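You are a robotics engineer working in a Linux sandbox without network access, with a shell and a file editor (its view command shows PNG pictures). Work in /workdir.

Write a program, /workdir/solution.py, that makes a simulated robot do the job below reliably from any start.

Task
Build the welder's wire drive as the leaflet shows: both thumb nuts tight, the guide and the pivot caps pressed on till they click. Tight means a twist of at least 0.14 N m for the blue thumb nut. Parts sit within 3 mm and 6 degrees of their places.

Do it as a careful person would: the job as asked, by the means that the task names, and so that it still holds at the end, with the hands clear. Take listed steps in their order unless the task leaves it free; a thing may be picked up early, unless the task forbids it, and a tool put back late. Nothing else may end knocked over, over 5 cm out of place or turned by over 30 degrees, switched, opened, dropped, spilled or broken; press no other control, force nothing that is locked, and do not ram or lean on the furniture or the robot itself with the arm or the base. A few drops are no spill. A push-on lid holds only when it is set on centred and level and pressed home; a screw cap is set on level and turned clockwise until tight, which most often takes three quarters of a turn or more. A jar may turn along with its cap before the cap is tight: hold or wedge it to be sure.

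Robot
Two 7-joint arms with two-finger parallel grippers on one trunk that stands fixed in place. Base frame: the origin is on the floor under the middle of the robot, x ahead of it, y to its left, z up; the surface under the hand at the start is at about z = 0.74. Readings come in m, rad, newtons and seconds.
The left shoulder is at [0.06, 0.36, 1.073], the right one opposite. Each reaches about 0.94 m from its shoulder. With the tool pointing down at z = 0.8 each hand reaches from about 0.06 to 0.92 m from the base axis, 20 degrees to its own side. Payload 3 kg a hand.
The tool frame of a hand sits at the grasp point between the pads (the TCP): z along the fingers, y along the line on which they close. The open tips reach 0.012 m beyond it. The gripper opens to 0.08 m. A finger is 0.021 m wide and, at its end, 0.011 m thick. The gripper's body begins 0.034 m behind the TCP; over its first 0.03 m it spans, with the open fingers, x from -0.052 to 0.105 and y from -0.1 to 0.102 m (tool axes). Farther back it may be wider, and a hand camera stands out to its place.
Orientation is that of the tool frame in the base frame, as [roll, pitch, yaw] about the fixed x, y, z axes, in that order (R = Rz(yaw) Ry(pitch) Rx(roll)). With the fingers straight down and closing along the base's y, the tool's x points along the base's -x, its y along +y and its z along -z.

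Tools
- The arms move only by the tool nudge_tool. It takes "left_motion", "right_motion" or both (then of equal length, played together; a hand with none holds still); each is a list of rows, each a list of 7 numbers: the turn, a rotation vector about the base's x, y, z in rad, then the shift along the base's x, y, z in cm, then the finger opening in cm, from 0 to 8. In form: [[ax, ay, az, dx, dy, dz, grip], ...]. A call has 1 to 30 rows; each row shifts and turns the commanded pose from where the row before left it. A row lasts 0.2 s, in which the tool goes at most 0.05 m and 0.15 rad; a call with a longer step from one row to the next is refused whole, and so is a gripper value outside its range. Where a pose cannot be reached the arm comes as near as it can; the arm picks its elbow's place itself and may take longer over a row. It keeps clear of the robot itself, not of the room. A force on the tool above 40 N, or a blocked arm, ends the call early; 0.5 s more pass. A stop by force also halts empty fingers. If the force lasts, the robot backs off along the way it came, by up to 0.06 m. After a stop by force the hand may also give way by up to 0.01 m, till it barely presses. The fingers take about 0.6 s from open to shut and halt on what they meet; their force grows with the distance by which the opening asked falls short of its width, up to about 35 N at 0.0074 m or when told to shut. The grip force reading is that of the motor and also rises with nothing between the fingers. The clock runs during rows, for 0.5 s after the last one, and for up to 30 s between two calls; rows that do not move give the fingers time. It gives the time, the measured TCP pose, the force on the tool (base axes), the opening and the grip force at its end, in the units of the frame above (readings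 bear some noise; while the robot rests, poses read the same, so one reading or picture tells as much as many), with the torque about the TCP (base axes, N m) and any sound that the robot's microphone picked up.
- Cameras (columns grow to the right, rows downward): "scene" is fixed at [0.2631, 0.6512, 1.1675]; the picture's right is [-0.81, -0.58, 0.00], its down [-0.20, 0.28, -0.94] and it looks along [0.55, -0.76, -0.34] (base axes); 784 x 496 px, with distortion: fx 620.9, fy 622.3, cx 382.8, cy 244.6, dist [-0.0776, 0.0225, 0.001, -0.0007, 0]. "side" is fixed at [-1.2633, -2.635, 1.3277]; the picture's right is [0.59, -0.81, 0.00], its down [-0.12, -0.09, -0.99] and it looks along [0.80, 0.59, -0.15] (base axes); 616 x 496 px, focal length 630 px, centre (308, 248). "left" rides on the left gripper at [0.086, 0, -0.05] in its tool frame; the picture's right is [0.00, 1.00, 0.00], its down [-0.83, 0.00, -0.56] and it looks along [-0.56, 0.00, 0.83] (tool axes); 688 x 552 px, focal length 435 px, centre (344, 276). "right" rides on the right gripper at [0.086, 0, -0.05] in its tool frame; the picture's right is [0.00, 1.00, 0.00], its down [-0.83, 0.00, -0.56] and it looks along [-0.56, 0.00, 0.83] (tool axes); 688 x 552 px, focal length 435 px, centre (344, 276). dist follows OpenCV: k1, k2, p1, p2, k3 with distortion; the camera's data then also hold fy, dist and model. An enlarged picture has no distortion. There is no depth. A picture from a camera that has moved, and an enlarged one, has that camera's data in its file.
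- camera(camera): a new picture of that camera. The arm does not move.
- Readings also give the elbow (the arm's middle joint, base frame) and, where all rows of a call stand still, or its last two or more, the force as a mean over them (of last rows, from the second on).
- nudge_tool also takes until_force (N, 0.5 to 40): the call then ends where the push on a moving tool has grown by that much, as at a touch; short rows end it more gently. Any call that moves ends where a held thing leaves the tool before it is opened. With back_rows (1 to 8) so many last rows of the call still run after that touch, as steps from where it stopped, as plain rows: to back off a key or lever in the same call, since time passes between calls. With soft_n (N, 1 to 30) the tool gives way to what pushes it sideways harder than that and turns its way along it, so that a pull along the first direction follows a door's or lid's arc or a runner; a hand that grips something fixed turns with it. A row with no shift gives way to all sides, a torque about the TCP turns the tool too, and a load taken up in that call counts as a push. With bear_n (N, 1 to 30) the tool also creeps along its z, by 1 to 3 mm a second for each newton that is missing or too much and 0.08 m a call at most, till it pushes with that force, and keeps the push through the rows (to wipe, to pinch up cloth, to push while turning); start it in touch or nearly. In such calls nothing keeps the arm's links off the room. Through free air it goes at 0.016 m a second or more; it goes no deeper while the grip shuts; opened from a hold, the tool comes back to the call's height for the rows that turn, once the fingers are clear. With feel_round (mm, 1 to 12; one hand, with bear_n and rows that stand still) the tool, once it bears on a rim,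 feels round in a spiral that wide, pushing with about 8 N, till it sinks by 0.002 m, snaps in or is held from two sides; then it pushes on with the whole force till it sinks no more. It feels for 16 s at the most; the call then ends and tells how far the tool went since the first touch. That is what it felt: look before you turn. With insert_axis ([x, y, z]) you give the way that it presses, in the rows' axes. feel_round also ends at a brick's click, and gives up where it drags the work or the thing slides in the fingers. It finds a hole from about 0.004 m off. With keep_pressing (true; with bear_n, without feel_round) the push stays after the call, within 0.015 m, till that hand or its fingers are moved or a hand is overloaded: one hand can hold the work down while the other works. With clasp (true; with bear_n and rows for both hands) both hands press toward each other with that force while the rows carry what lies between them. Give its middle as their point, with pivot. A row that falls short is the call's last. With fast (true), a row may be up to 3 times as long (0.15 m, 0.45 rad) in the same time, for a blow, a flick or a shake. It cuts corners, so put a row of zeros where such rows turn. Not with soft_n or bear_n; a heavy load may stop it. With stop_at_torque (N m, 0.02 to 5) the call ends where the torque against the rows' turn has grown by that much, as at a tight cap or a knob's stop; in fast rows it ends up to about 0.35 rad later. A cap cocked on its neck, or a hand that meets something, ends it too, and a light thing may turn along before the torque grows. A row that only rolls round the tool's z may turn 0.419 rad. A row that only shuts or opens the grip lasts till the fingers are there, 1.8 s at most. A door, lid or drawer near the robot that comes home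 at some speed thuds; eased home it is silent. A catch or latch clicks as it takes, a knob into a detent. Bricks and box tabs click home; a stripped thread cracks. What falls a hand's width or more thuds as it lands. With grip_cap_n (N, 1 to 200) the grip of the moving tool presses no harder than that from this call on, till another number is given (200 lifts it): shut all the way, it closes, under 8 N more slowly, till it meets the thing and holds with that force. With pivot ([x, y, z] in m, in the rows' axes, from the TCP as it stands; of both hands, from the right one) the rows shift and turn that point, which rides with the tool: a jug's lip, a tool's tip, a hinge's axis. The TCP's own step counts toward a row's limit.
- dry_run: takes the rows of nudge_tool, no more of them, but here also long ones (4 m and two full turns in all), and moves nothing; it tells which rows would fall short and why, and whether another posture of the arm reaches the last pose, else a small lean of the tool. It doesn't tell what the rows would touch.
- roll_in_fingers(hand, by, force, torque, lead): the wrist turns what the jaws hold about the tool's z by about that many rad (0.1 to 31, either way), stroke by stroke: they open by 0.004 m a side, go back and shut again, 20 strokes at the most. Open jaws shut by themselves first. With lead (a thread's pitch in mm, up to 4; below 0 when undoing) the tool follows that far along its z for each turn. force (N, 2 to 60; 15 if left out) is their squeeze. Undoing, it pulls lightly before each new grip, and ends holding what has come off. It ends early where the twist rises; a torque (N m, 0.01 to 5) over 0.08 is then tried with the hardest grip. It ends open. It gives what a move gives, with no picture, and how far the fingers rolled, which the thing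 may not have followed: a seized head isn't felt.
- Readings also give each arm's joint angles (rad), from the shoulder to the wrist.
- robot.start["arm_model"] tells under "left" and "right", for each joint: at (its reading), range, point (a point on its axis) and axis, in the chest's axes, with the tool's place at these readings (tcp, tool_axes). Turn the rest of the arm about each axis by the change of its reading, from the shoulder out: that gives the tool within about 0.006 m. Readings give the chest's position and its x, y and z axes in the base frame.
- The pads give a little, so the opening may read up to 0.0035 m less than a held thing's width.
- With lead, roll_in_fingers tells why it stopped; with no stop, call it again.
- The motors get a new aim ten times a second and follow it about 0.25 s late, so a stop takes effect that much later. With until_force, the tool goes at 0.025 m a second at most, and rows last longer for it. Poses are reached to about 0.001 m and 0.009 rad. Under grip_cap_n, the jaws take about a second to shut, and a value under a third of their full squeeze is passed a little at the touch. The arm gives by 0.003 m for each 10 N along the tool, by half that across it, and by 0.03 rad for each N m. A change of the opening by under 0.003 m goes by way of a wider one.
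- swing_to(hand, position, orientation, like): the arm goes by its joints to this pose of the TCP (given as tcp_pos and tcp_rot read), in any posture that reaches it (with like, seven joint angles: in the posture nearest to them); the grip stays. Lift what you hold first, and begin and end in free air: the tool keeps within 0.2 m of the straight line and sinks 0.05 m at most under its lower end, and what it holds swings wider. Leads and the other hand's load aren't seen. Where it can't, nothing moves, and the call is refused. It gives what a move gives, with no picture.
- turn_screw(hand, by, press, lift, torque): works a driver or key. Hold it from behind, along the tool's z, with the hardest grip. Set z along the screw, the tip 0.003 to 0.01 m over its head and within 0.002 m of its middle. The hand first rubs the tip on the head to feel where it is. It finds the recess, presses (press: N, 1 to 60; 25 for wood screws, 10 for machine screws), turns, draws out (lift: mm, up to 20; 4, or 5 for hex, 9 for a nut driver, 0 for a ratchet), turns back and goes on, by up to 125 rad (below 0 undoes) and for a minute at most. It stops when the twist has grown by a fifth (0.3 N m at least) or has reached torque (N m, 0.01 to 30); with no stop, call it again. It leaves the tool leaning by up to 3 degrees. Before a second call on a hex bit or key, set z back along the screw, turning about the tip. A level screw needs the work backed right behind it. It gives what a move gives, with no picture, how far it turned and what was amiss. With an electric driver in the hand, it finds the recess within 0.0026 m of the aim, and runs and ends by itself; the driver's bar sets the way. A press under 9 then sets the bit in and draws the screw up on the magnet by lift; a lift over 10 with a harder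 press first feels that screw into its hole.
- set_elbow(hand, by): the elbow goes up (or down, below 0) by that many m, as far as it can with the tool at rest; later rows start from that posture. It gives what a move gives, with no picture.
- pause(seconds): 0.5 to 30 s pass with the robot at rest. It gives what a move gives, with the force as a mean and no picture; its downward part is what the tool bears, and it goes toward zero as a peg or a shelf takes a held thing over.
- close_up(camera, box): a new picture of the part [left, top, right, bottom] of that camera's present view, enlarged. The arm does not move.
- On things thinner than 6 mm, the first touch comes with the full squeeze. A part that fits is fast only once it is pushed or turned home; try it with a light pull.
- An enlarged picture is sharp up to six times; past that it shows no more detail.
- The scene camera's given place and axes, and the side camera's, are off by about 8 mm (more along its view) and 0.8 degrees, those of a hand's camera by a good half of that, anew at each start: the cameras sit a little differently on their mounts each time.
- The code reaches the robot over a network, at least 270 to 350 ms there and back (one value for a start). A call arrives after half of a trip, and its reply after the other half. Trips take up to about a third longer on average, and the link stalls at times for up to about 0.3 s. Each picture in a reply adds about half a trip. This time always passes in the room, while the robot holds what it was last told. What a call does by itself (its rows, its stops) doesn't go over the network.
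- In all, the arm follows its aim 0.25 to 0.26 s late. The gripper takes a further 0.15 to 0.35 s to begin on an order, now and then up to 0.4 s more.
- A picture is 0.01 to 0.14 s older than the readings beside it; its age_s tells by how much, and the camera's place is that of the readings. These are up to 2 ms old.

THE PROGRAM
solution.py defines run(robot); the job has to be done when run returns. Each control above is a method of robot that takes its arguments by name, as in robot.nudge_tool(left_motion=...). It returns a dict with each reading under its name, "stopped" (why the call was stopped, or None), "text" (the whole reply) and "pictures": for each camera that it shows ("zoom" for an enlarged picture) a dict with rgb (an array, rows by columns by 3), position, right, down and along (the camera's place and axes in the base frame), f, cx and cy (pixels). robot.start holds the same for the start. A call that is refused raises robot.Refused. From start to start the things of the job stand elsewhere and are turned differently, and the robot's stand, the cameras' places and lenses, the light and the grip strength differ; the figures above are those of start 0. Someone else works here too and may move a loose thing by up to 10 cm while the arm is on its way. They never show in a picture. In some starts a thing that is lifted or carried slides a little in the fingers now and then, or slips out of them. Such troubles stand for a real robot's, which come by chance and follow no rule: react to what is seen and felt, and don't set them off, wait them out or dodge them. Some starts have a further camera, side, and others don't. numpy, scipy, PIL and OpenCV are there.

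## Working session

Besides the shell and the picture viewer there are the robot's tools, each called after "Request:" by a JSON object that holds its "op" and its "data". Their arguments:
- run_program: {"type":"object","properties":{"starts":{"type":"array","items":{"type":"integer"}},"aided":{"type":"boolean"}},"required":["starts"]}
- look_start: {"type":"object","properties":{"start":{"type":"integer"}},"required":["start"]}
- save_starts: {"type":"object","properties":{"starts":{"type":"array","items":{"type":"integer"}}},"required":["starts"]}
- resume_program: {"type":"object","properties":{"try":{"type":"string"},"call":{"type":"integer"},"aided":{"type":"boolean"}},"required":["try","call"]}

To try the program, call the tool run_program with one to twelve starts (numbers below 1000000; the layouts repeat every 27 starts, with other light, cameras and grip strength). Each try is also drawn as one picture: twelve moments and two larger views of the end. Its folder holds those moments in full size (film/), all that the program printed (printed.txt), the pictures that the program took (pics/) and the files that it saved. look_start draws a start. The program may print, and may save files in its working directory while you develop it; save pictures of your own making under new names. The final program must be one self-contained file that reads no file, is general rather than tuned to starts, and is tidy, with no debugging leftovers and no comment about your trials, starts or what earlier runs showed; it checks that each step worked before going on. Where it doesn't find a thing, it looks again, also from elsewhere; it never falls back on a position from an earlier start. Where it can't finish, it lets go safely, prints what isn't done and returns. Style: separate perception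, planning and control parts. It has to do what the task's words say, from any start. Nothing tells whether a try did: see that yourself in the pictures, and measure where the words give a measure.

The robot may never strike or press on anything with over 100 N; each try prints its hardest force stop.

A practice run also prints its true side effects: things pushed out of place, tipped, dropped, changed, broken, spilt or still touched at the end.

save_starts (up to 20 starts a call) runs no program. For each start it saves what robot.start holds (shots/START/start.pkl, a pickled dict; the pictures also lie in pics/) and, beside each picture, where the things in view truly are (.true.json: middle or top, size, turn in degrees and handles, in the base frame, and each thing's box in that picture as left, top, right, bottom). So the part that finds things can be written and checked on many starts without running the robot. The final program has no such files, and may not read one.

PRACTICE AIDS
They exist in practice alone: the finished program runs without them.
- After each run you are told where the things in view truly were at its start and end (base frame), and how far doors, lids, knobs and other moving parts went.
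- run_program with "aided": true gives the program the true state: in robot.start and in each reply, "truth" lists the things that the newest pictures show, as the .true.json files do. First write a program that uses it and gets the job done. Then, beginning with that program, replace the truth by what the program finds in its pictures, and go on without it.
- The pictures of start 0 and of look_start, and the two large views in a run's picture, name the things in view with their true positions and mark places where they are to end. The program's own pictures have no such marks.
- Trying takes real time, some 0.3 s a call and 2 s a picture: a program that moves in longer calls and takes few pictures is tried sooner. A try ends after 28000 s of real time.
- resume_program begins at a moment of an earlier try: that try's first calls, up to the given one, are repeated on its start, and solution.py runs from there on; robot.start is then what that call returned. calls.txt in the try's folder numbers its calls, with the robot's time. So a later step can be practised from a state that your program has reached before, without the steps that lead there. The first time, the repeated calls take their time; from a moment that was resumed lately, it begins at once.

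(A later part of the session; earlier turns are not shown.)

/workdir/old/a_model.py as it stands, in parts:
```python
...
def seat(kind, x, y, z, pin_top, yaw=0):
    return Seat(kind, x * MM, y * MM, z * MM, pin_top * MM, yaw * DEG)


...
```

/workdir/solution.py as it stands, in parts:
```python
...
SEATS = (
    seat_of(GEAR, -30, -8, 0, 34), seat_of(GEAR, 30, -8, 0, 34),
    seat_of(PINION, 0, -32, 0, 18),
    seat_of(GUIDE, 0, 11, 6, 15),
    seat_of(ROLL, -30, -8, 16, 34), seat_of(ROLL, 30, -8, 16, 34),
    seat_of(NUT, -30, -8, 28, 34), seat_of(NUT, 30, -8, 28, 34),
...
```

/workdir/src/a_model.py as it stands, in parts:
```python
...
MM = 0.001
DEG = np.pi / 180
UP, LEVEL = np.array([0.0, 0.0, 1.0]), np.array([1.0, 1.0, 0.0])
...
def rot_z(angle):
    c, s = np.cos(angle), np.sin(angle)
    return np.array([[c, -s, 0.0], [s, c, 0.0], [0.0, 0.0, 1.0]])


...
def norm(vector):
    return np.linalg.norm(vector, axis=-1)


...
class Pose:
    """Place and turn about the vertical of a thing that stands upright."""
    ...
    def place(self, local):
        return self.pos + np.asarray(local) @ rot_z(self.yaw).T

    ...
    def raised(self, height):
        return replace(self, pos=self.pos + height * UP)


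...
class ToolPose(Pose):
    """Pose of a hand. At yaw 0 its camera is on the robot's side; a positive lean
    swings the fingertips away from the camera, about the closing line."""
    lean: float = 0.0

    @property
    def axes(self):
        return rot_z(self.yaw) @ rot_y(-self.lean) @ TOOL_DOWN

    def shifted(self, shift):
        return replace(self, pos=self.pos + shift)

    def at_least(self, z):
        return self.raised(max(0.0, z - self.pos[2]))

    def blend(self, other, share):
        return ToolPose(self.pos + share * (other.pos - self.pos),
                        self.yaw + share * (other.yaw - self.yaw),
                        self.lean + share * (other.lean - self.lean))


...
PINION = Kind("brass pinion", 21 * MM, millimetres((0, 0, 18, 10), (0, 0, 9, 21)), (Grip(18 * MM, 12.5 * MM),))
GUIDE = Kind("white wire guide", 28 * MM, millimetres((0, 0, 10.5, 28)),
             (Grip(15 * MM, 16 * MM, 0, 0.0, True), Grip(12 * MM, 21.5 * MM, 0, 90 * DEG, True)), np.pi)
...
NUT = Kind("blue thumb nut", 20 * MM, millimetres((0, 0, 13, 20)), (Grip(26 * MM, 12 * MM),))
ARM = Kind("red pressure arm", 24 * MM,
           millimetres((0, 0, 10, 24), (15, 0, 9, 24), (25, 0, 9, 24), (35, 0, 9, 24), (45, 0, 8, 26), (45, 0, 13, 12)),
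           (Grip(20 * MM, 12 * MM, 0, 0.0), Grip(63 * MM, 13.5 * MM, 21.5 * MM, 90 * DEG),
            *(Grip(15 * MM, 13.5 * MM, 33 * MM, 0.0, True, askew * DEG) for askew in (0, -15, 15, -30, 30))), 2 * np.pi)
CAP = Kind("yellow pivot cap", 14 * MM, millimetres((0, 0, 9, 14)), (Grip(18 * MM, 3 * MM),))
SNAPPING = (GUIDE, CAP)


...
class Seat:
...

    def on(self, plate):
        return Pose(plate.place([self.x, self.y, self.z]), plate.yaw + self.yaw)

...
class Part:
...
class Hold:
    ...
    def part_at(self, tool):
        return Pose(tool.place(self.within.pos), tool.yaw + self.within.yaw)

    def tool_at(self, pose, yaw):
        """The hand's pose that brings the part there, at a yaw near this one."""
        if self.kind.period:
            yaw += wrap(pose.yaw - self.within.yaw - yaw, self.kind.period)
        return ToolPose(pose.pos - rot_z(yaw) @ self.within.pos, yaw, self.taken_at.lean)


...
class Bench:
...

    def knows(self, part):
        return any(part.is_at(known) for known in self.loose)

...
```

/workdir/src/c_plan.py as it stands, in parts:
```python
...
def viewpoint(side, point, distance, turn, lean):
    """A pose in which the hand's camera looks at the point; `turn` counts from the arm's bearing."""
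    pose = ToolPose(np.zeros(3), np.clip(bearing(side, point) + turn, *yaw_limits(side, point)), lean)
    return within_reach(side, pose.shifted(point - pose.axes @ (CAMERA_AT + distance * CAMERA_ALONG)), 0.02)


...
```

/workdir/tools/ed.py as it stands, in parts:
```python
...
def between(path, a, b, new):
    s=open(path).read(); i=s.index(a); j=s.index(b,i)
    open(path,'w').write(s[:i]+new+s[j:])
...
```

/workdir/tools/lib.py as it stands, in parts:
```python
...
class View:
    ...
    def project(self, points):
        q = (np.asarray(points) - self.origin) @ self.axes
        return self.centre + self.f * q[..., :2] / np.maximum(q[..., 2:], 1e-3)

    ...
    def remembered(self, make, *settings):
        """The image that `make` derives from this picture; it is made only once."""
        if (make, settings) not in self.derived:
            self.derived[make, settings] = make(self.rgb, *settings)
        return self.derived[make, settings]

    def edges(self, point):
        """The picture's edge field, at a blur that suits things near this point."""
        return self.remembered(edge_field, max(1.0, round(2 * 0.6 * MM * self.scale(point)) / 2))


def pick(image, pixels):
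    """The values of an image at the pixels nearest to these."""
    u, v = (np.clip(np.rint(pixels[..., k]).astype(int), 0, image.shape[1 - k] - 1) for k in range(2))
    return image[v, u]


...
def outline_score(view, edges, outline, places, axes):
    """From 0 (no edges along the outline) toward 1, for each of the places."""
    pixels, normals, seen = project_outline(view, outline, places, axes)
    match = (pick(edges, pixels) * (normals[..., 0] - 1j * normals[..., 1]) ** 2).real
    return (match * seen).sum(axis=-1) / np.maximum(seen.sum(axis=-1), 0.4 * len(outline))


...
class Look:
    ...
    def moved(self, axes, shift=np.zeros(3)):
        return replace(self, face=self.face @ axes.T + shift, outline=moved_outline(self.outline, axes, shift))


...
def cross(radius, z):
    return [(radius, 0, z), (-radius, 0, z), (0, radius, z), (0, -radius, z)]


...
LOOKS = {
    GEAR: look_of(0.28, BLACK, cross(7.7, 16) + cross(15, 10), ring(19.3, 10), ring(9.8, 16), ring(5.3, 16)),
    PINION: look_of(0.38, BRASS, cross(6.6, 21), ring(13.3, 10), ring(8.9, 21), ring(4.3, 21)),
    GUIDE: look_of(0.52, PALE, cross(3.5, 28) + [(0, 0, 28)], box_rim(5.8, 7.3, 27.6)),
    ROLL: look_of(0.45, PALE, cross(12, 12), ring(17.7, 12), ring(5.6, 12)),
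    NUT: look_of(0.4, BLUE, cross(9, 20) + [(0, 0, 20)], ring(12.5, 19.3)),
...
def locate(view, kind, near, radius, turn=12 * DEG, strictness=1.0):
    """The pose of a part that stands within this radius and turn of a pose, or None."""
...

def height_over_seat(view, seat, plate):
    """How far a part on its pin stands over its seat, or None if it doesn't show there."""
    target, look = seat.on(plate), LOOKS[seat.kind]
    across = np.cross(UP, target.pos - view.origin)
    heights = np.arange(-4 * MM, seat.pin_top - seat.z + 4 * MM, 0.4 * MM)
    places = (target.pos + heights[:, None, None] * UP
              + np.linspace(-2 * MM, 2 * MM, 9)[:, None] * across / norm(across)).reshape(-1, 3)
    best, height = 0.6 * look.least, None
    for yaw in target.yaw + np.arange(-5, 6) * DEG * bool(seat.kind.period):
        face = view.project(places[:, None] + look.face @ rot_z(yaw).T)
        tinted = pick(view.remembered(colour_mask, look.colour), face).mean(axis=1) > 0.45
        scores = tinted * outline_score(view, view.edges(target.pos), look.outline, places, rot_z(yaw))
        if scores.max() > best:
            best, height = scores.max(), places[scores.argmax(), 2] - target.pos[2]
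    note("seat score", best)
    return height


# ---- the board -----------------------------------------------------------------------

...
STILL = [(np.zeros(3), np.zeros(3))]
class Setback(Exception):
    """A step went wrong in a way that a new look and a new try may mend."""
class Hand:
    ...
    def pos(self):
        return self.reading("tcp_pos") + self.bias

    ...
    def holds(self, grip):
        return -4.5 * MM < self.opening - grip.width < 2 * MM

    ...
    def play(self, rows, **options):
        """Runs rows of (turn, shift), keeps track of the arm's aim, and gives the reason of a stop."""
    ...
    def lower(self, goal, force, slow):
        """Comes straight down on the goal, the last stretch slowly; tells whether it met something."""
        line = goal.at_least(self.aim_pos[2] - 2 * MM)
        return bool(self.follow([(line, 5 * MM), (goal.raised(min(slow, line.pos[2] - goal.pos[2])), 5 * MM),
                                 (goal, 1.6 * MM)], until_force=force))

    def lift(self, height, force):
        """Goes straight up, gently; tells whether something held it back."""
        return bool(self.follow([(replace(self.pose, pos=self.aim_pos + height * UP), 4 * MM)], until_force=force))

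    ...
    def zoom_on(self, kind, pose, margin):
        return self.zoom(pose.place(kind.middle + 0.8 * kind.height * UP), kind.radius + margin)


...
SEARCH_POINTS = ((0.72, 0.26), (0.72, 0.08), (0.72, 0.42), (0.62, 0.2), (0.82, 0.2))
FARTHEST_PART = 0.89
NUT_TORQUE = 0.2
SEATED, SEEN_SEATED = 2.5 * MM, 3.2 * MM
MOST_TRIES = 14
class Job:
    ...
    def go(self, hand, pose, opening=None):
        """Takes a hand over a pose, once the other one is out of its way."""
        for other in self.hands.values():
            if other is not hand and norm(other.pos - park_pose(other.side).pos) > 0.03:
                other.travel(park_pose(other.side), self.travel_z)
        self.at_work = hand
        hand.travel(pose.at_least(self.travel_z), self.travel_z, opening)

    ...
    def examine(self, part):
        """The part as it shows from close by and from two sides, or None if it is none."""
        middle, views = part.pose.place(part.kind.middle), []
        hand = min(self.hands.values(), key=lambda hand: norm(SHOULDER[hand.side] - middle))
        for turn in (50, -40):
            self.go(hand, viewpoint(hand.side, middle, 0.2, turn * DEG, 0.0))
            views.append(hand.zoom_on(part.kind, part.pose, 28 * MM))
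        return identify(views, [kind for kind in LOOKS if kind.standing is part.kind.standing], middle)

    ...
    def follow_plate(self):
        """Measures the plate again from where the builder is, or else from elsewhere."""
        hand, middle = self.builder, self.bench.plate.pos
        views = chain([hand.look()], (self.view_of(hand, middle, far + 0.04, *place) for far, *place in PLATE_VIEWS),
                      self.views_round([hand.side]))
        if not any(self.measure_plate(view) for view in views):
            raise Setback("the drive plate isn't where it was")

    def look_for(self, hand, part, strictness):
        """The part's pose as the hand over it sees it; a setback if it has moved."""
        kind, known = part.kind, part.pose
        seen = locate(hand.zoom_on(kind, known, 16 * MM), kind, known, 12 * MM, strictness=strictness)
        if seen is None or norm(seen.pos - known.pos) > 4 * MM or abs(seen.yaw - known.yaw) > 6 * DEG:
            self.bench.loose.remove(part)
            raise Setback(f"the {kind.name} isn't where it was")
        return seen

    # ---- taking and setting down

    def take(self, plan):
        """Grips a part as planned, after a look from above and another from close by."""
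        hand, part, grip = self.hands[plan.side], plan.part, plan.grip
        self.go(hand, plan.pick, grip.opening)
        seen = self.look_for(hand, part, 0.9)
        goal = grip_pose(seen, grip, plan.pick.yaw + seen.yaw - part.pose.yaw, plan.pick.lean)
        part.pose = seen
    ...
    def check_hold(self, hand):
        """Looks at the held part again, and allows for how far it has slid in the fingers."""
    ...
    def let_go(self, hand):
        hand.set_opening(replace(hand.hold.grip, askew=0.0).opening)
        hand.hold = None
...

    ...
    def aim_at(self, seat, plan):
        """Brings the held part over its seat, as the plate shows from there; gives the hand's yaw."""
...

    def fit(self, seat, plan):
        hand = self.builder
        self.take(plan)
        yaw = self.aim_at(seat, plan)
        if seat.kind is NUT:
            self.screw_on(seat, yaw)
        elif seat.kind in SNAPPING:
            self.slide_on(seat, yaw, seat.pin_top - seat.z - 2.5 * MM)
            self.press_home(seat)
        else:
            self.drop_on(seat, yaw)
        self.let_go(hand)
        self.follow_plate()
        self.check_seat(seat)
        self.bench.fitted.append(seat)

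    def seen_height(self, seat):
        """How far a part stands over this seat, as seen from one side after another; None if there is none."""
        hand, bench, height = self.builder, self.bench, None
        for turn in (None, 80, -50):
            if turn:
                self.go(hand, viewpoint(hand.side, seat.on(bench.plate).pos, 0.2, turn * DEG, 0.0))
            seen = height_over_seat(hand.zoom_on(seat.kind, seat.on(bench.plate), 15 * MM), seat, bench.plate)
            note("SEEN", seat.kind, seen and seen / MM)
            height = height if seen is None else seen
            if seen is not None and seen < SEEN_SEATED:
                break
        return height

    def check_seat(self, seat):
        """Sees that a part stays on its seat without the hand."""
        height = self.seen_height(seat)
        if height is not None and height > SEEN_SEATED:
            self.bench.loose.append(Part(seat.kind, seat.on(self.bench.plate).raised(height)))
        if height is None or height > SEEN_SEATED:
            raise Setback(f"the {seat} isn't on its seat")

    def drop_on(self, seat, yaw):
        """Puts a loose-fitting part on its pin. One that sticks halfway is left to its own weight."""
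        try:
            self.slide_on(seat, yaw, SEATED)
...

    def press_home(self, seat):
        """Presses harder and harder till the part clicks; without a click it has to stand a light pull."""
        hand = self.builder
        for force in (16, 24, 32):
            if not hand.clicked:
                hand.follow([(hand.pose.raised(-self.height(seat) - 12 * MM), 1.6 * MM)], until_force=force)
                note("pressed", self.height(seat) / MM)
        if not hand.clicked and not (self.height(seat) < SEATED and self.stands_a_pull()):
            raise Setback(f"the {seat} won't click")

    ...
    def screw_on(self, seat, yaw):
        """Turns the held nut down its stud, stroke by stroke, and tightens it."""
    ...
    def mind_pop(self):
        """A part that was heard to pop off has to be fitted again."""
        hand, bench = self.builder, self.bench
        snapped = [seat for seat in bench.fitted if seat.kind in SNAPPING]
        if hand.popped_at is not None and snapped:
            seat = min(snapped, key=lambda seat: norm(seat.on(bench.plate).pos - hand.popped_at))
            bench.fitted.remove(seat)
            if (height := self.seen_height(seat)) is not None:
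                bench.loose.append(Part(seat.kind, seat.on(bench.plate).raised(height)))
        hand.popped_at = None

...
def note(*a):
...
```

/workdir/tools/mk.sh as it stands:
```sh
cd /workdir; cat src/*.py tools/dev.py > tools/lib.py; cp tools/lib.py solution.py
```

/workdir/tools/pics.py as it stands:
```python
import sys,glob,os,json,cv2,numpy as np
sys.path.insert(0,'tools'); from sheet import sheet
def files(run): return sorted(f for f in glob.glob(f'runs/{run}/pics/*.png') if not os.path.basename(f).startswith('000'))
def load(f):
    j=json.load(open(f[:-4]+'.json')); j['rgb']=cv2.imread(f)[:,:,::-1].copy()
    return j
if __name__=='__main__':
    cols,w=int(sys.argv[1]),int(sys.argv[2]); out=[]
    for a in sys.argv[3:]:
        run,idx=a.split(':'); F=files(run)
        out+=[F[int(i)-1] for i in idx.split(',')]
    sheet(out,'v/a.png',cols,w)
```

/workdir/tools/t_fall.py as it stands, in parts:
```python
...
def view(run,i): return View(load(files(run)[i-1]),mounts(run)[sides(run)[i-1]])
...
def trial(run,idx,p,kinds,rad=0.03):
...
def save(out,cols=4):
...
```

```bash
cd /workdir && grep -n "arm" runs/020_start139/notes.txt | cut -c1-200 | head -60; cat tools/n.sh tools/f.sh
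```

```text
35:locate arm 0.76 [0. 0. 0.]
36:locate arm 0.75 [0. 0. 0.]
47:locate arm 0.77 [0.8 3.2 0. ]
48:locate arm 0.73 [0.  3.2 0. ]
59:locate arm 0.76 [3.2 0.  0. ]
60:locate arm 0.79 [3.2 0.  0. ]
70:locate arm 0.77 [4.8 4.  0. ]
71:locate arm 0.77 [4.  3.2 0. ]
83:locate arm 0.76 [-0.2 -0.2  0. ]
84:locate arm 0.76 [-0.2 -0.2  0. ]
95:locate arm 0.76 [-0.2 -0.2  0. ]
96:locate arm 0.75 [ 0.6 -0.2  0. ]
107:locate arm 0.74 [-0.2 -0.2  0. ]
108:locate arm 0.77 [-0.2 -0.2  0. ]
118:locate arm 0.79 [-0.2 -0.2  0. ]
119:locate arm 0.78 [-0.2 -0.2  0. ]
128:stock board [747. -62. 760.] n=12 missing [] roll[ 758. -147.  760.] roll[ 638. -128.  760.] nut[716. -59. 760.] nut[695. -95. 760.] arm[860.  13. 760.] arm[834. -94. 760.] gear[684.  41. 760.] gu
129:stock board [747. -62. 760.] n=12 missing [] roll[ 758. -147.  760.] roll[ 638. -128.  760.] nut[716. -59. 760.] nut[695. -95. 760.] arm[860.  13. 760.] arm[834. -94. 760.] gear[684.  41. 760.] gu
524:PLAN arm right cost 3.1 w63 askew 0 seat False lean 4 yaw -14->-60 at [ 828. -114.  786.] to [687. -97. 760.]  
528:locate arm 0.80 [0. 0. 0.]
531:locate arm 0.76 [0. 0. 0.]
544:PLAN arm left cost 0.8 w20 askew 0 seat True lean 0 yaw 30->11 at [687. -97. 784.] to [760. 313. 802.]  
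548:locate arm 0.80 [0.8 1.6 0. ]
551:locate arm 0.78 [0. 0. 0.]
575:SEEN arm -0.80
576:PLAN arm left cost 7.4 w63 askew 0 seat False lean -32 yaw -194->-120 at [852.  -7. 789.] to [646. -97. 760.]  
579:locate arm 0.79 [1.6 1.6 0. ]
582:locate arm 0.77 [-0.8  0.   0. ]
595:PLAN arm left cost 0.8 w20 askew 0 seat True lean 0 yaw -210->-171 at [646. -97. 784.] to [613. 287. 802.]  
598:locate arm 0.80 [0. 0. 0.]
601:locate arm 0.77 [0. 0. 0.]
649:SEEN arm 8.00
654:SEEN arm 7.60
658:SEEN arm 8.00
659:SETBACK the red pressure arm at (75, 24) mm on the plate isn't on its seat
660:PLAN arm left cost 0.7 w20 askew 0 seat True lean 0 yaw -171->-171 at [613. 287. 834.] to [613. 287. 802.]  
663:locate arm 0.56 [ 0.  -0.8  0. ]
664:SETBACK the red pressure arm isn't where it was
671:stock board [747. -62. 760.] n=2 missing ['arm'] cap[755. -31. 760.] cap[743. -14. 760.]
678:stock board [747. -62. 760.] n=2 missing ['arm'] cap[755. -31. 760.] cap[743. -14. 760.]
682:stock board [747. -62. 760.] n=2 missing ['arm'] cap[755. -31. 760.] cap[ 823. -199.  760.]
689:stock board [745. -61. 760.] n=2 missing ['arm'] cap[755. -31. 760.] cap[ 823. -199.  760.]
697:stock board [745. -61. 760.] n=2 missing ['arm'] cap[755. -31. 760.] cap[ 823. -199.  760.]
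700:stock board [745. -61. 760.] n=2 missing ['arm'] cap[755. -31. 760.] cap[ 823. -199.  760.]
707:stock board [745. -61. 760.] n=2 missing ['arm'] cap[755. -31. 760.] cap[ 823. -199.  760.]
718:stock board [745. -61. 760.] n=2 missing ['arm'] cap[755. -31. 760.] cap[ 823. -199.  760.]
725:stock board [745. -61. 760.] n=2 missing ['arm'] cap[755. -31. 760.] cap[ 823. -199.  760.]
738:stock board [746. -58. 760.] n=2 missing ['arm'] cap[755. -31. 760.] cap[ 823. -199.  760.]
745:stock board [746. -58. 760.] n=2 missing ['arm'] cap[755. -31. 760.] cap[ 823. -199.  760.]
752:stock board [743. -55. 760.] n=2 missing ['arm'] cap[755. -31. 760.] cap[ 823. -199.  760.]
759:stock board [743. -55. 760.] n=2 missing ['arm'] cap[755. -31. 760.] cap[ 823. -199.  760.]
763:stock board [746. -65. 760.] n=2 missing ['arm'] cap[755. -31. 760.] cap[ 823. -199.  760.]
766:stock board [746. -62. 760.] n=2 missing ['arm'] cap[755. -31. 760.] cap[ 823. -199.  760.]
769:stock board [746. -62. 760.] n=2 missing ['arm'] cap[755. -31. 760.] cap[ 823. -199.  760.]
776:stock board [744. -64. 760.] n=2 missing ['arm'] cap[755. -31. 760.] cap[ 823. -199.  760.]
779:stock board [747. -63. 760.] n=2 missing ['arm'] cap[755. -31. 760.] cap[ 823. -199.  760.]
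780:PLAN arm None
#!/bin/sh
# n.sh run from to
sed -n "$2,$3p" runs/$1/notes.txt | sed 's/; the commanded pose[^{]*{/ {/; s/stopped in row \([0-9]*\) ([a-z]* hand): /STOP\1 /; s/the force on the tool changed by as much as was asked/touch/' | cut -c1-${4:-200}
#!/bin/sh
# f.sh run fromline: search/identify/plan events
grep -n "^identify\|^PLAN\|^locate\|^pic\|SETB\|^tipped\|^stock\|heard" runs/$1/notes.txt | awk -F: -v a=$2 -v b=${3:-99999} '$1>=a&&$1<=b' | sed 's/^\([0-9]*:stock\) board [^]]*\] n=\([0-9]*\) \(missing \[[^]]*\]\).* \([a-zF0-9]*\[[^]]*\]\)$/\1 \2 \3 last \4/; s/^\([0-9]*:play . t[0-9.]*\).*\(heard[^.]*\).*/\1 \2/' | awk '/:pic/{printf "p%s ", $2; next} /:identify/{if($3+$4<0.75)next; sub(/.*identify /,"")} /:locate/{printf "(%s %s) ", $2,$3; next} {print}' | tr -s ' ' | cut -c1-170
```

```bash
cd /workdir && sh tools/n.sh 020_start139 602 660 230
```

```text
play l t651.6 p[646.  -96.8 783.7] y-210 F[-0.3, 0.5, 0.3] M[-0.03, -0.01, 0.01] o29.1 g0.0  {'until_force': 5} [ 0.39  0.2  -0.31]
play l t653.1 p[646.1 -96.9 784.1] y-210 F[-0.4, -0.4, 0.1] M[0.02, 0.03, 0.02] o19.8 g20.4  {} [0.37 0.04 0.18]
pic 94 left
hold [  0.14   0.   -23.99] 539.94
path [793, 793, 793, 793, 793, 793, 793, 793, 793, 793, 793, 793, 793, 793, 793, 810, 815, 815, 819, 846, 857, 868, 868, 868]
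play l t660.1 p[613.6 286.3 868. ] y-171 F[-0.4, 0.7, -1.4] M[0.0, 0.01, -0.02] o19.8 g19.8  {} [ 0.81 -0.74 -1.  ]
pic 95 left
platescore 0.48
plate score 2 [1, 2]
plate [0.22 0.44 0.  ] 0.02
pic 96 left
slide 0.00 0.00 0.75
play l t667.0 p[613.2 287.5 835.3] y-171 F[-0.5, -0.7, -1.5] M[0.0, 0.04, 0.02] o19.8 g20.5 STOP23 touch {'until_force': 4} [ 0.14  0.04 12.33]
height 9.33 off [0.14 0.04]
play l t668.2 p[612.9 287.3 839.1] y-171 F[-1.5, 2.6, -1.1] M[0.0, 0.04, -0.01] o19.8 g20.0  {'until_force': 15} [-0.3 -0.2 -1.2]
play l t669.6 p[612.9 287.2 838.5] y-168 F[0.0, 0.8, -1.8] M[0.0, 0.01, 0.01] o19.8 g19.9 STOP3 touch {'until_force': 4} [-0.15 -0.27 15.53]
pic 97 left
slide 0.00 0.00 0.77
height 12.89 off [-0.34 -0.34]
play l t671.6 p[612.8 287.3 843.1] y-168 F[-1.6, 2.1, -2.0] M[-0.01, 0.03, -0.02] o19.8 g20.2  {'until_force': 15} [ 0.1  0.2 -0.8]
play l t673.0 p[612.8 287.1 842.2] y-170 F[0.4, 0.1, -0.4] M[0.02, 0.0, 0.01] o19.8 g20.5 STOP3 touch {'until_force': 4} [-0.24 -0.33 19.19]
height 16.19 off [-0.24 -0.33]
play l t674.3 p[612.9 287.2 845.8] y-171 F[-1.1, 2.0, -2.6] M[0.04, 0.05, -0.04] o19.8 g20.1  {'until_force': 15} [ 0.1  0.1 -1.4]
play l t676.3 p[612.8 287.2 840.2] y-174 F[-1.0, 0.7, -0.8] M[0.03, 0.07, 0.01] o19.8 g20.4 STOP6 touch {'until_force': 4} [-0.24 -0.22 17.19]
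height 14.19 off [-0.24 -0.22]
play l t677.5 p[613.2 287.3 845.1] y-174 F[-2.3, -1.3, -1.0] M[-0.01, 0.06, -0.01] o19.8 g19.8  {'until_force': 15} [ 0.4  0.1 -0.1]
play l t678.9 p[613.3 287.3 843. ] y-177 F[-1.0, -0.4, -1.3] M[-0.01, -0.03, 0.02] o19.8 g20.1 STOP3 touch {'until_force': 4} [ 0.26 -0.12 19.99]
pic 98 left
slide 0.00 -2.00 0.80
height 16.90 off [ 0.29 -0.05]
play l t680.9 p[613.2 287.1 847.8] y-177 F[-0.1, -0.4, 0.1] M[0.0, 0.01, 0.01] o19.8 g20.7  {'until_force': 15} [-0.1 -0.2 -0.1]
play l t683.4 p[613.  287.5 838.6] y-180 F[1.3, -0.5, -2.0] M[0.01, -0.03, -0.02] o19.8 g19.9 STOP8 touch {'until_force': 4} [-0.01  0.15 15.6 ]
height 12.60 off [-0.01  0.15]
play l t684.6 p[613.1 287.7 843.4] y-180 F[-2.1, -2.4, -1.2] M[-0.02, 0.09, -0.01] o19.8 g19.5  {'until_force': 15} [ 0.1  0.2 -0.2]
play l t686.6 p[613.  287.5 838.1] y-183 F[0.0, -1.4, -1.7] M[0.0, -0.03, -0.04] o19.8 g19.9 STOP6 touch {'until_force': 4} [-0.01  0.16 15.1 ]
height 12.10 off [-0.01  0.16]
play l t687.8 p[613.4 287.3 843.4] y-183 F[-0.5, -0.7, -0.4] M[-0.01, 0.01, -0.01] o19.8 g19.7  {'until_force': 15} [ 0.4 -0.2  0.3]
play l t690.5 p[612.8 287.8 833.7] y-186 F[-0.9, 0.6, 0.1] M[0.01, -0.01, 0.01] o19.8 g20.1 STOP9 touch {'until_force': 4} [-0.21  0.47 10.7 ]
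height 7.70 off [-0.21  0.47]
play l t691.7 p[612.9 287.7 838.3] y-186 F[0.9, -0.5, -1.2] M[0.0, 0.07, 0.0] o19.8 g20.2  {'until_force': 15} [ 0.1 -0.1 -0.4]
play l t693.1 p[612.9 287.7 838.4] y-186 F[-0.5, -0.6, 0.2] M[0.02, -0.03, -0.01] o28.4 g0.0  {} [ 0.07 -0.07 -0.18]
play l t695.0 p[613.  288.9 881.9] y-186 F[-0.5, -0.2, 0.6] M[-0.01, 0.03, 0.01] o28.4 g0.0  {} [ 0.1   1.2  -0.11]
pic 99 left
plate score 2 [1, 2]
plate [-0.33 -0.09  0.  ] -0.02
pic 100 left
seat score 0.38
SEEN arm 8.00
play l t703.0 p[607.3 263.9 911.8] y42 F[-0.6, -0.2, 0.4] M[-0.02, -0.04, -0.01] o28.4 g0.1  {} [ 1.74 -1.19 -1.  ]
play l t705.1 p[606.5 260.1 915.6] y73 F[-0.4, 0.0, -0.2] M[-0.02, -0.01, 0.04] o28.4 g0.0  {} [ 1.36 -1.6  -1.05]
pic 101 left
seat score 0.43
SEEN arm 7.60
play l t710.4 p[599.9 307.5 915.8] y-58 F[0.1, 0.8, 0.1] M[0.04, 0.0, 0.02] o28.4 g0.0  {} [ 1.59 -2.12 -1.22]
pic 102 left
seat score 0.38
SEEN arm 8.00
SETBACK the red pressure arm at (75, 24) mm on the plate isn't on its seat
PLAN arm left cost 0.7 w20 askew 0 seat True lean 0 yaw -171->-171 at [613. 287. 834.] to [613. 287. 802.]  
```

```bash
cd /workdir && grep -n "^stock" runs/020_start216/notes.txt | sed 's/.*n=/n=/' | grep -o "n=[0-9]*\|arm\[[^]]*\]" | tr '\n' ' '; echo; sh tools/f.sh 020_start216 640 760; cat tools/t_fall.py | head -50
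```

```text
n=12 arm[ 888. -165.  760.] arm[885. -95. 760.] n=12 arm[ 888. -165.  760.] arm[885. -95. 760.] n=3 arm[ 888. -165.  760.] n=3 arm[ 888. -165.  760.] n=4 arm[ 888. -165.  760.] arm[883. -96. 760.] n=3 arm[ 888. -165.  760.] n=3 arm[ 888. -165.  760.] n=4 arm[ 888. -165.  760.] arm[883. -96. 760.] n=3 arm[ 888. -165.  760.] n=3 arm[ 888. -165.  760.] n=3 arm[ 888. -165.  760.] n=3 arm[ 888. -165.  760.] n=3 arm[ 888. -165.  760.] n=3 arm[ 888. -165.  760.] n=4 arm[ 888. -165.  760.] arm[ 928. -111.  760.] 
p100 p101 649:PLAN arm right cost 4.5 w20 askew 0 seat False lean -36 yaw 158->180 at [882. -94. 788.] to [630. 20. 740.] 
p102 653:SETBACK the red pressure arm isn't where it was
p103 p104 p105 667:stock 3 missing ['arm'] last cap[ 791. -170. 760.]
p106 670:stock 3 missing ['arm'] last cap[ 791. -170. 760.]
p107 p108 p109 arm 0.40 0.43 [883.88 -96.31 760.3 ] 341.15
684:stock 4 missing [] last arm[883. -96. 760.]
685:PLAN arm right cost 4.0 w20 askew 0 seat False lean -32 yaw 160->180 at [880. -95. 788.] to [630. 20. 740.] 
p110 688:SETBACK the red pressure arm isn't where it was
p111 p112 p113 702:stock 3 missing ['arm'] last cap[ 791. -170. 760.]
p114 705:stock 3 missing ['arm'] last cap[ 791. -170. 760.]
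p115 p116 p117 arm 0.42 0.41 [883.86 -96.29 760.3 ] 341.15
719:stock 4 missing [] last arm[883. -96. 760.]
720:PLAN arm right cost 4.0 w20 askew 0 seat False lean -32 yaw 161->180 at [881. -95. 788.] to [630. 20. 740.] 
p118 723:SETBACK the red pressure arm isn't where it was
p119 p120 p121 736:stock 3 missing ['arm'] last cap[ 791. -170. 760.]
p122 739:stock 3 missing ['arm'] last cap[ 791. -170. 760.]
p123 p124 p125 755:stock 3 missing ['arm'] last cap[ 791. -170. 760.]
p126 p127 
import sys,os,re; os.environ['NO_NOTES']='1'; sys.path.insert(0,'/workdir/tools'); os.chdir('/workdir')
from lib import *
from pics import files,load
def mounts(run):
    L=[l for l in open(f'runs/{run}/notes.txt') if l.startswith('calibrated')]
    out=[]
    for l in L:
        a=re.findall(r'\[([^]]*)\]',l); out.append(np.r_[np.array(a[0].split(),float)*MM,np.array(a[1].split(),float)*DEG])
    return dict(zip(('left','right'),out))
def sides(run): return [l.split()[2] for l in open(f'runs/{run}/notes.txt') if l.startswith('pic ')]
def view(run,i): return View(load(files(run)[i-1]),mounts(run)[sides(run)[i-1]])
NAMES={k:fmt(k) for k in LOOKS}
GS=[k for k in LOOKS if k.standing is GUIDE]; AS=[k for k in LOOKS if k.standing is ARM]
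def tile(v,p,kind,pose,rad=0.03,S=380):
    uv=v.project(p); r=rad*v.scale(p); k=S/2/r; M=np.float32([[k,0,S/2-uv[0]*k],[0,k,S/2-uv[1]*k]])
    im=cv2.warpAffine(v.rgb,M,(S,S),flags=cv2.INTER_CUBIC)[:,:,::-1].copy()
    if pose:
        for q in v.project(pose.place(LOOKS[kind].outline[:,0])): cv2.circle(im,tuple(np.int32(M@np.r_[q,1])),1,(0,255,0),-1)
        cv2.putText(im,NAMES[kind],(5,20),0,0.7,(0,0,255),2)
    return im
def trial(run,idx,p,kinds,rad=0.03):
    out=[]
    for i in idx:
        v=view(run,i); res=[]
        for k in kinds:
            r=search(v,k,grid_round(np.array(p),0.03,0.8*MM))
            if r: res.append((r[0][1],k,refine(v,k,r[0][0])))
        print(i,[(NAMES[k],round(s,2),np.round(q.pos[:2]*1000,1).tolist(),round(q.yaw/DEG)) for s,k,q in res])
        s,k,q=max(res,key=lambda r:r[0]-LOOKS[r[1]].least) if res else (0,None,None)
        out.append(tile(v,np.array(p)+0.012*UP,k,q,rad))
    return out
def save(out,cols=4):
    while len(out)%cols: out.append(out[0]*0)
    cv2.imwrite('v/a.png',np.vstack([np.hstack(out[k:k+cols]) for k in range(0,len(out),cols)]))
if __name__=='__main__':
    out=trial('015_start139',[39,41,43,44],[0.682,-0.002,0.76],GS,0.022)
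    out+=trial('015_start147',[98,99,100,101],[0.637,-0.045,0.76],AS,0.045)
    save(out)
```

```bash
cd /workdir && sed -n 664,685p runs/020_start216/notes.txt | cut -c1-200; cd tools && python3 - <<E
from t_fall import *
out=trial('020_start216',[102,107,108,109],[0.915,-0.105,0.7603],[ARM],0.05)
save(out)
E
```

```text
identify armF5 0.22 0.16 [ 902.59 -109.96  760.3 ] 248.57
identify armF5 0.25 0.03 [ 909.79 -108.36  760.3 ] 248.57
identify armF6 0.23 0.14 [902.72 -98.63 760.3 ] 73.31
stock board [ 805. -124.  760.] n=3 missing ['arm'] arm[ 888. -165.  760.] cap[ 839. -235.  760.] cap[ 791. -170.  760.]
play r t744.3 p[ 821.9 -177.   932.1] y98 F[-0.2, -0.5, 0.8] M[0.0, 0.0, 0.0] o29.0 g0.1  {} [-0.17 -0.06 -1.09]
pic 106 right
stock board [ 805. -125.  760.] n=3 missing ['arm'] arm[ 888. -165.  760.] cap[ 839. -235.  760.] cap[ 791. -170.  760.]
play r t749.4 p[ 740.3 -145.5 1046. ] y17 F[-0.1, -0.6, -0.1] M[0.02, 0.0, 0.0] o29.0 g0.1  {} [1.87 0.47 1.03]
pic 107 right
play r t752.8 p[ 817.1 -151.9  881.4] y67 F[0.4, -0.7, 0.2] M[0.04, -0.01, 0.02] o29.0 g0.1  {} [-1.34 -1.9  -0.9 ]
pic 108 right
play r t757.0 p[ 808.4 -118.8  882.6] y-23 F[0.6, 1.0, -0.4] M[-0.03, -0.01, 0.02] o29.0 g0.0  {} [-0.28 -1.15  0.32]
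pic 109 right
identify arm 0.40 0.43 [883.88 -96.31 760.3 ] 341.15
identify armF3 0.29 0.13 [ 905.43 -105.96  760.3 ] 248.57
identify armF4 0.25 0.18 [902.36 -92.23 760.3 ] 82.11
identify armF4 0.22 0.12 [901.56 -96.23 760.3 ] 70.38
identify armF5 0.22 0.18 [ 902.23 -109.96  760.3 ] 248.57
identify armF5 0.29 0.09 [ 909.43 -106.76  760.3 ] 251.53
identify armF6 0.24 0.12 [903.16 -99.43 760.3 ] 70.38
stock board [ 804. -125.  760.] n=4 missing [] arm[ 888. -165.  760.] cap[ 839. -235.  760.] cap[ 791. -170.  760.] arm[883. -96. 760.]
PLAN arm right cost 4.0 w20 askew 0 seat False lean -32 yaw 160->180 at [880. -95. 788.] to [630.  20. 740.]  
102 [('arm', np.float64(0.82), [928.2, -110.9], 160)]
107 [('arm', np.float64(0.75), [927.7, -111.1], 160)]
108 [('arm', np.float64(0.81), [927.9, -111.0], 160)]
109 [('arm', np.float64(0.35), [914.4, -108.6], 161)]
```

View /workdir/v/a.png

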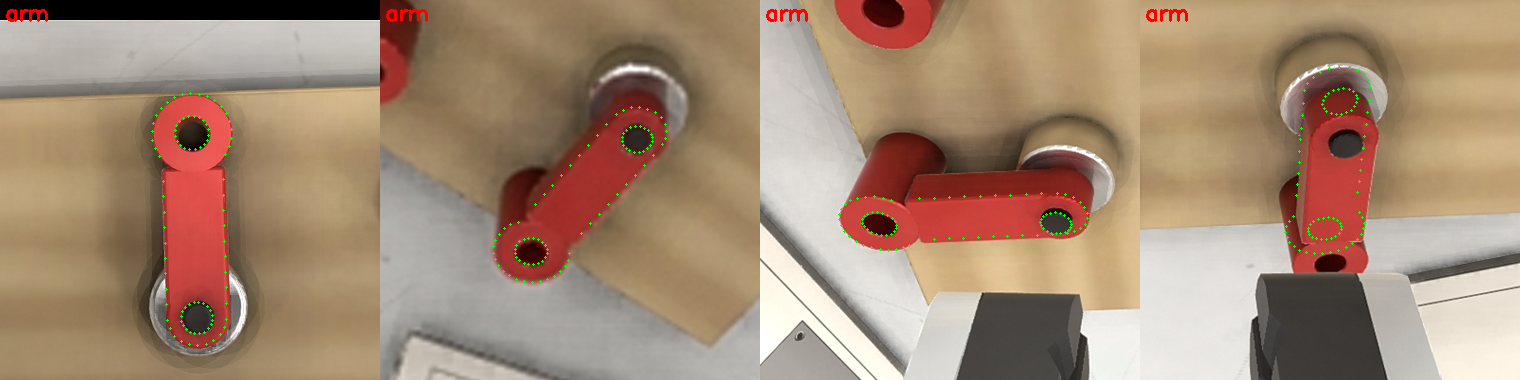

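```bash
cd /workdir && cp -r src old/src_020 && python3 - <<'E'
import sys; sys.path.insert(0,'tools'); from ed import *
sub(J,"FARTHEST_PART = 0.89","FARTHEST_PART = 0.92")
sub(J,"for turn in (50, -40):","for turn in (65, -65):")
between(J,"    def look_for(self, hand, part, strictness):","    # ---- taking and setting down",'''    def look_for(self, hand, part, strictness):
        """The part's pose as the hand over it sees it; a setback if it has moved."""
        kind, known = part.kind, part.pose
        seen = locate(hand.zoom_on(kind, known, 16 * MM), kind, known, 12 * MM, strictness=strictness)
        if seen and norm(seen.pos - known.pos) < 4 * MM and abs(seen.yaw - known.yaw) < 6 * DEG:
            return seen
        self.bench.loose.remove(part)
        if seen and self.bench.is_on_pin(part):
            self.bench.loose.append(Part(kind, seen))
        raise Setback(f"the {kind.name} isn't where it was")

''')
between(J,"    def fit(self, seat, plan):","    def press_home(self, seat):",'''    def fit(self, seat, plan):
        """Takes a part and fits it. One that sticks on its pin, or has slipped off over it, is let go and looked at."""
        hand = self.builder
        self.take(plan)
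        try:
            self.put_on(seat, self.aim_at(seat, plan))
            finished = True
        except Setback:
            if not self.is_left_at(seat):
                raise
            finished = seat.kind not in FASTENED
        self.let_go(hand)
        self.follow_plate()
        self.check_seat(seat, finished)

    def put_on(self, seat, yaw):
        if seat.kind is NUT:
            self.screw_on(seat, yaw)
        elif seat.kind in SNAPPING:
            self.slide_on(seat, yaw, seat.pin_length - 2.5 * MM)
            self.press_home(seat)
        else:
            self.slide_on(seat, yaw, SEATED)

    def is_left_at(self, seat):
        hand = self.builder
        if not hand.hold or norm((hand.hold.part_at(hand.pose).pos - seat.on(self.bench.plate).pos) * LEVEL) > 8 * MM:
            return False
        return not hand.holds(hand.hold.grip) or (seat.kind not in FASTENED and self.height(seat) < seat.pin_length - ENGAGED)

    def seen_on_pin(self, seat):
        """The pose of a part on this seat's pin, as seen from one side after another; None if there is none."""
        hand, target, pose = self.builder, seat.on(self.bench.plate), None
        for turn in (None, 80, -50):
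            if turn:
                self.go(hand, viewpoint(hand.side, target.pos, 0.2, turn * DEG, 0.0))
            seen = find_on_pin(hand.zoom_on(seat.kind, target, 15 * MM), seat, self.bench.plate)
            note("SEEN", seat.kind, seen and (seen.pos - target.pos)[2] / MM, seen and (seen.yaw - target.yaw) / DEG)
            pose = seen or pose
            if seen and is_seated(seen, target):
                break
        return pose

    def check_seat(self, seat, finished):
        """Sees that a part stays on its seat without the hand. One that is only halfway on counts as loose."""
        bench, pose = self.bench, self.seen_on_pin(seat)
        if pose and finished and is_seated(pose, seat.on(bench.plate)):
            return bench.fitted.append(seat)
        if pose:
            bench.loose.append(Part(seat.kind, pose))
        raise Setback(f"the {seat} isn't on its seat")

    def slide_on(self, seat, yaw, deep_enough):
        """Lowers the held part over its pin. It feels for the pin, or turns the part past what it rests on."""
        hand, kind, target, swing = self.builder, seat.kind, seat.on(self.bench.plate), 0.0

        def is_down():
            return self.height(seat) < deep_enough or hand.clicked

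        for attempt in range(8):
            goal = hand.hold.tool_at(replace(target, yaw=target.yaw + swing), yaw).raised(-3 * MM)
            hand.lower(goal, force=4, slow=seat.pin_length + 7 * MM)
            if not is_down() and self.height(seat) < seat.pin_length - ENGAGED:
                note("harder", self.height(seat) / MM)
                hand.lower(goal, force=9, slow=seat.pin_length)
            if not hand.holds(hand.hold.grip) or (attempt in (1, 4) and not is_down()):
                self.check_hold(hand)
            height = self.height(seat)
            note("height", height / MM, "off", (hand.hold.part_at(hand.pose).pos - seat.on(self.bench.plate).pos)[:2] / MM)
            if is_down():
                return
            if kind is PINION and height < 13 * MM:
                yaw += 8 * DEG
                hand.lift(5 * MM, force=15)
            elif kind is ARM and height < 14 * MM:
                on_stop_pin = height < 9.5 * MM
                swing = np.clip(swing + 3 * DEG * np.sign(seat.x) * (1 if on_stop_pin else -1), -6 * DEG, 6 * DEG)
                hand.lift(5 * MM, force=15)
            else:
                hand.play(STILL * 5, bear_n=10, feel_round=3 + attempt // 2, insert_axis=[0, 0, -1])
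                note("height", self.height(seat) / MM, "off", (hand.hold.part_at(hand.pose).pos - seat.on(self.bench.plate).pos)[:2] / MM)
                if is_down():
                    return
                if self.height(seat) < height - 2 * MM:
                    target.pos[:2] = hand.hold.part_at(hand.pose).pos[:2]
                else:
                    hand.lift(6 * MM, force=15)
        raise Setback(f"the {seat} won't go down")

''')
sub(J,"seat.pin_top - seat.z\n        hand.lower(hand.hold.tool_at(axis","seat.pin_length\n        hand.lower(hand.hold.tool_at(axis")
sub(J,'''            if (height := self.seen_height(seat)) is not None:
                bench.loose.append(Part(seat.kind, seat.on(bench.plate).raised(height)))''','''            if pose := self.seen_on_pin(seat):
                bench.loose.append(Part(seat.kind, pose))''')
sub(J,"SEATED, SEEN_SEATED = 2.5 * MM, 3.2 * MM","SEATED, ENGAGED = 2.5 * MM, 4 * MM  # the most height over a seat, the least depth on a pin")
sub(A,"SNAPPING = (GUIDE, CAP)","SNAPPING = (GUIDE, CAP)\nFASTENED = (*SNAPPING, NUT)")
sub(A,'''    def on(self, plate):
        return Pose(plate.place([self.x''','''    @property
    def pin_length(self):
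        return self.pin_top - self.z

    def on(self, plate):
        return Pose(plate.place([self.x''')
sub(A,'''    def knows(self, part):''','''    def is_on_pin(self, part):
        return part.pose.pos[2] > self.plate.pos[2] + MM

    def knows(self, part):''')
between(B,"def height_over_seat(view, seat, plate):","# ---- the board ---",'''def find_on_pin(view, seat, plate):
    """The pose of a part that is on this seat's pin, at any height; None if it doesn't show there."""
    target, look = seat.on(plate), LOOKS[seat.kind]
    across = np.cross(UP, target.pos - view.origin)
    heights = np.arange(-4 * MM, seat.pin_length + 4 * MM, 0.4 * MM)
    places = (target.pos + heights[:, None, None] * UP
              + np.linspace(-2 * MM, 2 * MM, 9)[:, None] * across / norm(across)).reshape(-1, 3)
    best, pose = 0.6 * look.least, None
    for yaw in target.yaw + (np.arange(-16, 17) * DEG if seat.kind.period else np.zeros(1)):
        face = view.project(places[:, None] + look.face @ rot_z(yaw).T)
        tinted = pick(view.remembered(colour_mask, look.colour), face).mean(axis=1) > 0.45
        scores = tinted * outline_score(view, view.edges(target.pos), look.outline, places, rot_z(yaw))
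        if scores.max() > best:
            best, pose = scores.max(), Pose(np.r_[target.pos[:2], places[scores.argmax(), 2]], yaw)
    note("seat score", best)
    return pose


def is_seated(seen, target):
    return seen.pos[2] - target.pos[2] < 3.2 * MM


''')
E
sh tools/mk.sh; grep -n "pin_top\|seen_height\|height_over\|SEEN_SEATED" src/*.py; grep -h -A1 "^seat score" runs/020_*/notes.txt runs/016_*/notes.txt | awk '/^seat/{s=$3} /^SEEN/{a[$2]=a[$2] " " s "/" $3} END{for(k in a) print k ":" a[k]}'
```

```text
src/a_model.py:213:    pin_top: float
src/a_model.py:218:        return self.pin_top - self.z
src/a_model.py:227:def seat_of(kind, x, y, z, pin_top, yaw=0.0):
src/a_model.py:228:    return Seat(kind, x * MM, y * MM, z * MM, pin_top * MM, yaw * DEG)
roll: 0.74/-0.80 0.79/-0.40 0.75/-0.40 0.71/-0.80 0.75/-0.40 0.70/-1.20 0.78/-0.40 0.71/-0.40 0.75/-0.80 0.74/-0.40 0.79/-0.40 0.77/-0.40 0.74/-0.80 0.69/-0.40 0.75/0.00 0.71/-1.20 0.78/-0.40 0.76/0.00 0.75/-0.80 0.78/-0.40 0.71/-0.40 0.73/-0.80 0.70/0.00 0.76/0.00 0.73/-1.20 0.78/-0.40 0.77/0.00 0.73/-0.80 0.83/0.40 0.84/0.40 0.77/0.40 0.72/-0.40
pinion: 0.72/-0.40 0.69/-0.40 0.73/-0.80 0.71/-0.40 0.71/-0.40 0.72/-0.40 0.70/-0.80 0.70/-0.80 0.72/-0.80 0.74/0.00 0.71/-0.80 0.72/-0.80 0.72/-0.40 0.71/-0.40 0.64/-0.40 0.73/-0.80
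cap: 0.70/0.80 0.80/0.40 0.76/0.40 0.82/0.00 0.75/0.80 0.81/0.40 0.82/0.00 0.75/0.40 0.69/0.40 0.81/0.40 0.74/0.40 0.81/0.40 0.73/0.00 0.84/0.00 0.78/0.00 0.82/0.00 0.80/0.40 0.75/0.40 0.77/0.40 0.80/0.40 0.84/0.00 0.72/0.00 0.80/0.40 0.73/0.00 0.69/0.40 0.79/0.00 0.73/0.80 0.76/0.40 0.83/0.00 0.82/0.40
guide: 0.84/-0.40 0.87/-0.40 0.88/-0.40 0.88/0.40 0.88/-0.40 0.88/0.40 0.89/-0.40 0.87/-0.40 0.83/-0.40 0.89/0.40 0.87/-0.80 0.89/0.00 0.88/0.00 0.86/-0.40 0.80/0.40 0.87/0.00
nut: 0.60/0.00 0.59/0.00 0.60/0.00 0.63/0.40 0.59/0.00 0.65/0.40 0.66/0.40 0.67/0.40 0.65/0.00 0.60/0.40 0.65/0.00 0.67/0.00 0.66/0.40 0.68/0.00 0.61/-0.40 0.63/0.40 0.65/0.00 0.65/0.00 0.60/0.40 0.67/0.00 0.66/0.00 0.58/0.00 0.63/0.40 0.63/0.00 0.70/0.00 0.58/0.00 0.63/0.00 0.64/0.00 0.65/0.00 0.57/0.00 0.57/0.00 0.65/0.00
arm: 0.65/-0.80 0.38/8.00 0.43/7.60 0.38/8.00 0.70/-0.80 0.61/-1.60 0.66/-0.40 0.66/-0.40 0.64/-0.40 0.63/-0.80 0.62/-0.80 0.73/-0.80 0.70/-0.80 0.64/-1.20 0.70/-0.40 0.62/-1.20 0.64/-0.40 0.66/-0.80 0.67/-0.40 0.67/-0.80 0.64/-1.20 0.71/-0.40 0.71/-0.80 0.61/-1.60 0.63/-1.20 0.68/-0.40 0.64/-1.60 0.71/-0.40 0.66/-0.40 0.64/-0.40 0.69/-0.80 0.64/-1.60 0.65/-0.80 0.67/-0.40
gear: 0.39/-1.60 0.43/-1.20 0.42/0.00 0.40/0.00 0.37/-0.40 0.42/-1.20 0.40/-0.40 0.43/0.40 0.35/-0.80 0.37/-0.40 0.41/-0.40 0.42/0.00 0.46/-0.40 0.40/-0.80 0.39/0.40 0.35/0.40 0.39/-1.20 0.42/0.00 0.43/0.80 0.38/-2.00 0.36/-1.60 0.41/0.00 0.42/-0.80 0.34/0.80 0.41/0.40 0.42/0.00 0.39/-0.40 0.37/-0.40 0.42/-0.80 0.39/0.40 0.45/-1.20 0.40/0.40
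```

```bash
cd /workdir && python3 - <<'E'
import sys; sys.path.insert(0,'tools'); from ed import *
sub(B,"best, pose = 0.6 * look.least, None","best, pose = 0.8 * look.least, None")
sub(J,'''        if pose and finished and is_seated(pose, seat.on(bench.plate)):
            return bench.fitted.append(seat)
        if pose:
            bench.loose.append(Part(seat.kind, pose))
        raise Setback(f"the {seat} isn't on its seat")
''','''        if pose is None:
            raise Setback(f"the {seat} isn't on its pin")
        if not (finished and is_seated(pose, seat.on(bench.plate))):
            bench.loose.append(Part(seat.kind, pose))
            raise Setback(f"the {seat} isn't down on its seat")
        bench.fitted.append(seat)
''')
E
sh tools/mk.sh; python3 -m pyflakes solution.py 2>/dev/null | head; cd tools; python3 - <<E
from t_fall import *
import time
L=open('runs/020_start139/notes.txt').read().split('\n')
print([l for l in L if l.startswith('calibrated')])
pl=[l for l in L if l.startswith('calibrated')][0]
a=re.findall(r'\[([^]]*)\]',pl); pos=np.array(a[2].split(),float)*MM; yaw=float(pl.split(']')[-1].split()[0])*DEG
plate=Pose(pos,yaw)
for l in L[:659]:
    if l.startswith('plate ['):
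        d=np.array(re.findall(r'\[([^]]*)\]',l)[0].split(),float)*MM; plate=Pose(plate.pos+d,plate.yaw+float(l.split()[-1])*DEG)
seat=SEATS[9]
for i in (100,101,102):
    t=time.time(); p=find_on_pin(view('020_start139',i),seat,plate); print((p.pos-seat.on(plate).pos)/MM,(p.yaw-seat.on(plate).yaw)/DEG,time.time()-t)
E
```

```text
['calibrated [-0.53  1.87 -2.17] [ 0.15 -0.05 -0.07] [683.02 323.94 785.98] -170.41 0.16', 'calibrated [-0.77  0.08 -1.17] [-0.38  0.27 -0.38] 12 0.20']
[0.  0.  7.6] -16.0 0.3351554870605469
[0. 0. 8.] -16.0 0.3155956268310547
[0. 0. 8.] -16.0 0.3212463855743408
```

```bash
cd /workdir && sed -i 's/np.arange(-16, 17) \* DEG/np.arange(-22, 23) * DEG/' src/b_perception.py && sh tools/mk.sh && python3 -c "import ast;ast.parse(open('solution.py').read())"
```

```text
(no output)
```

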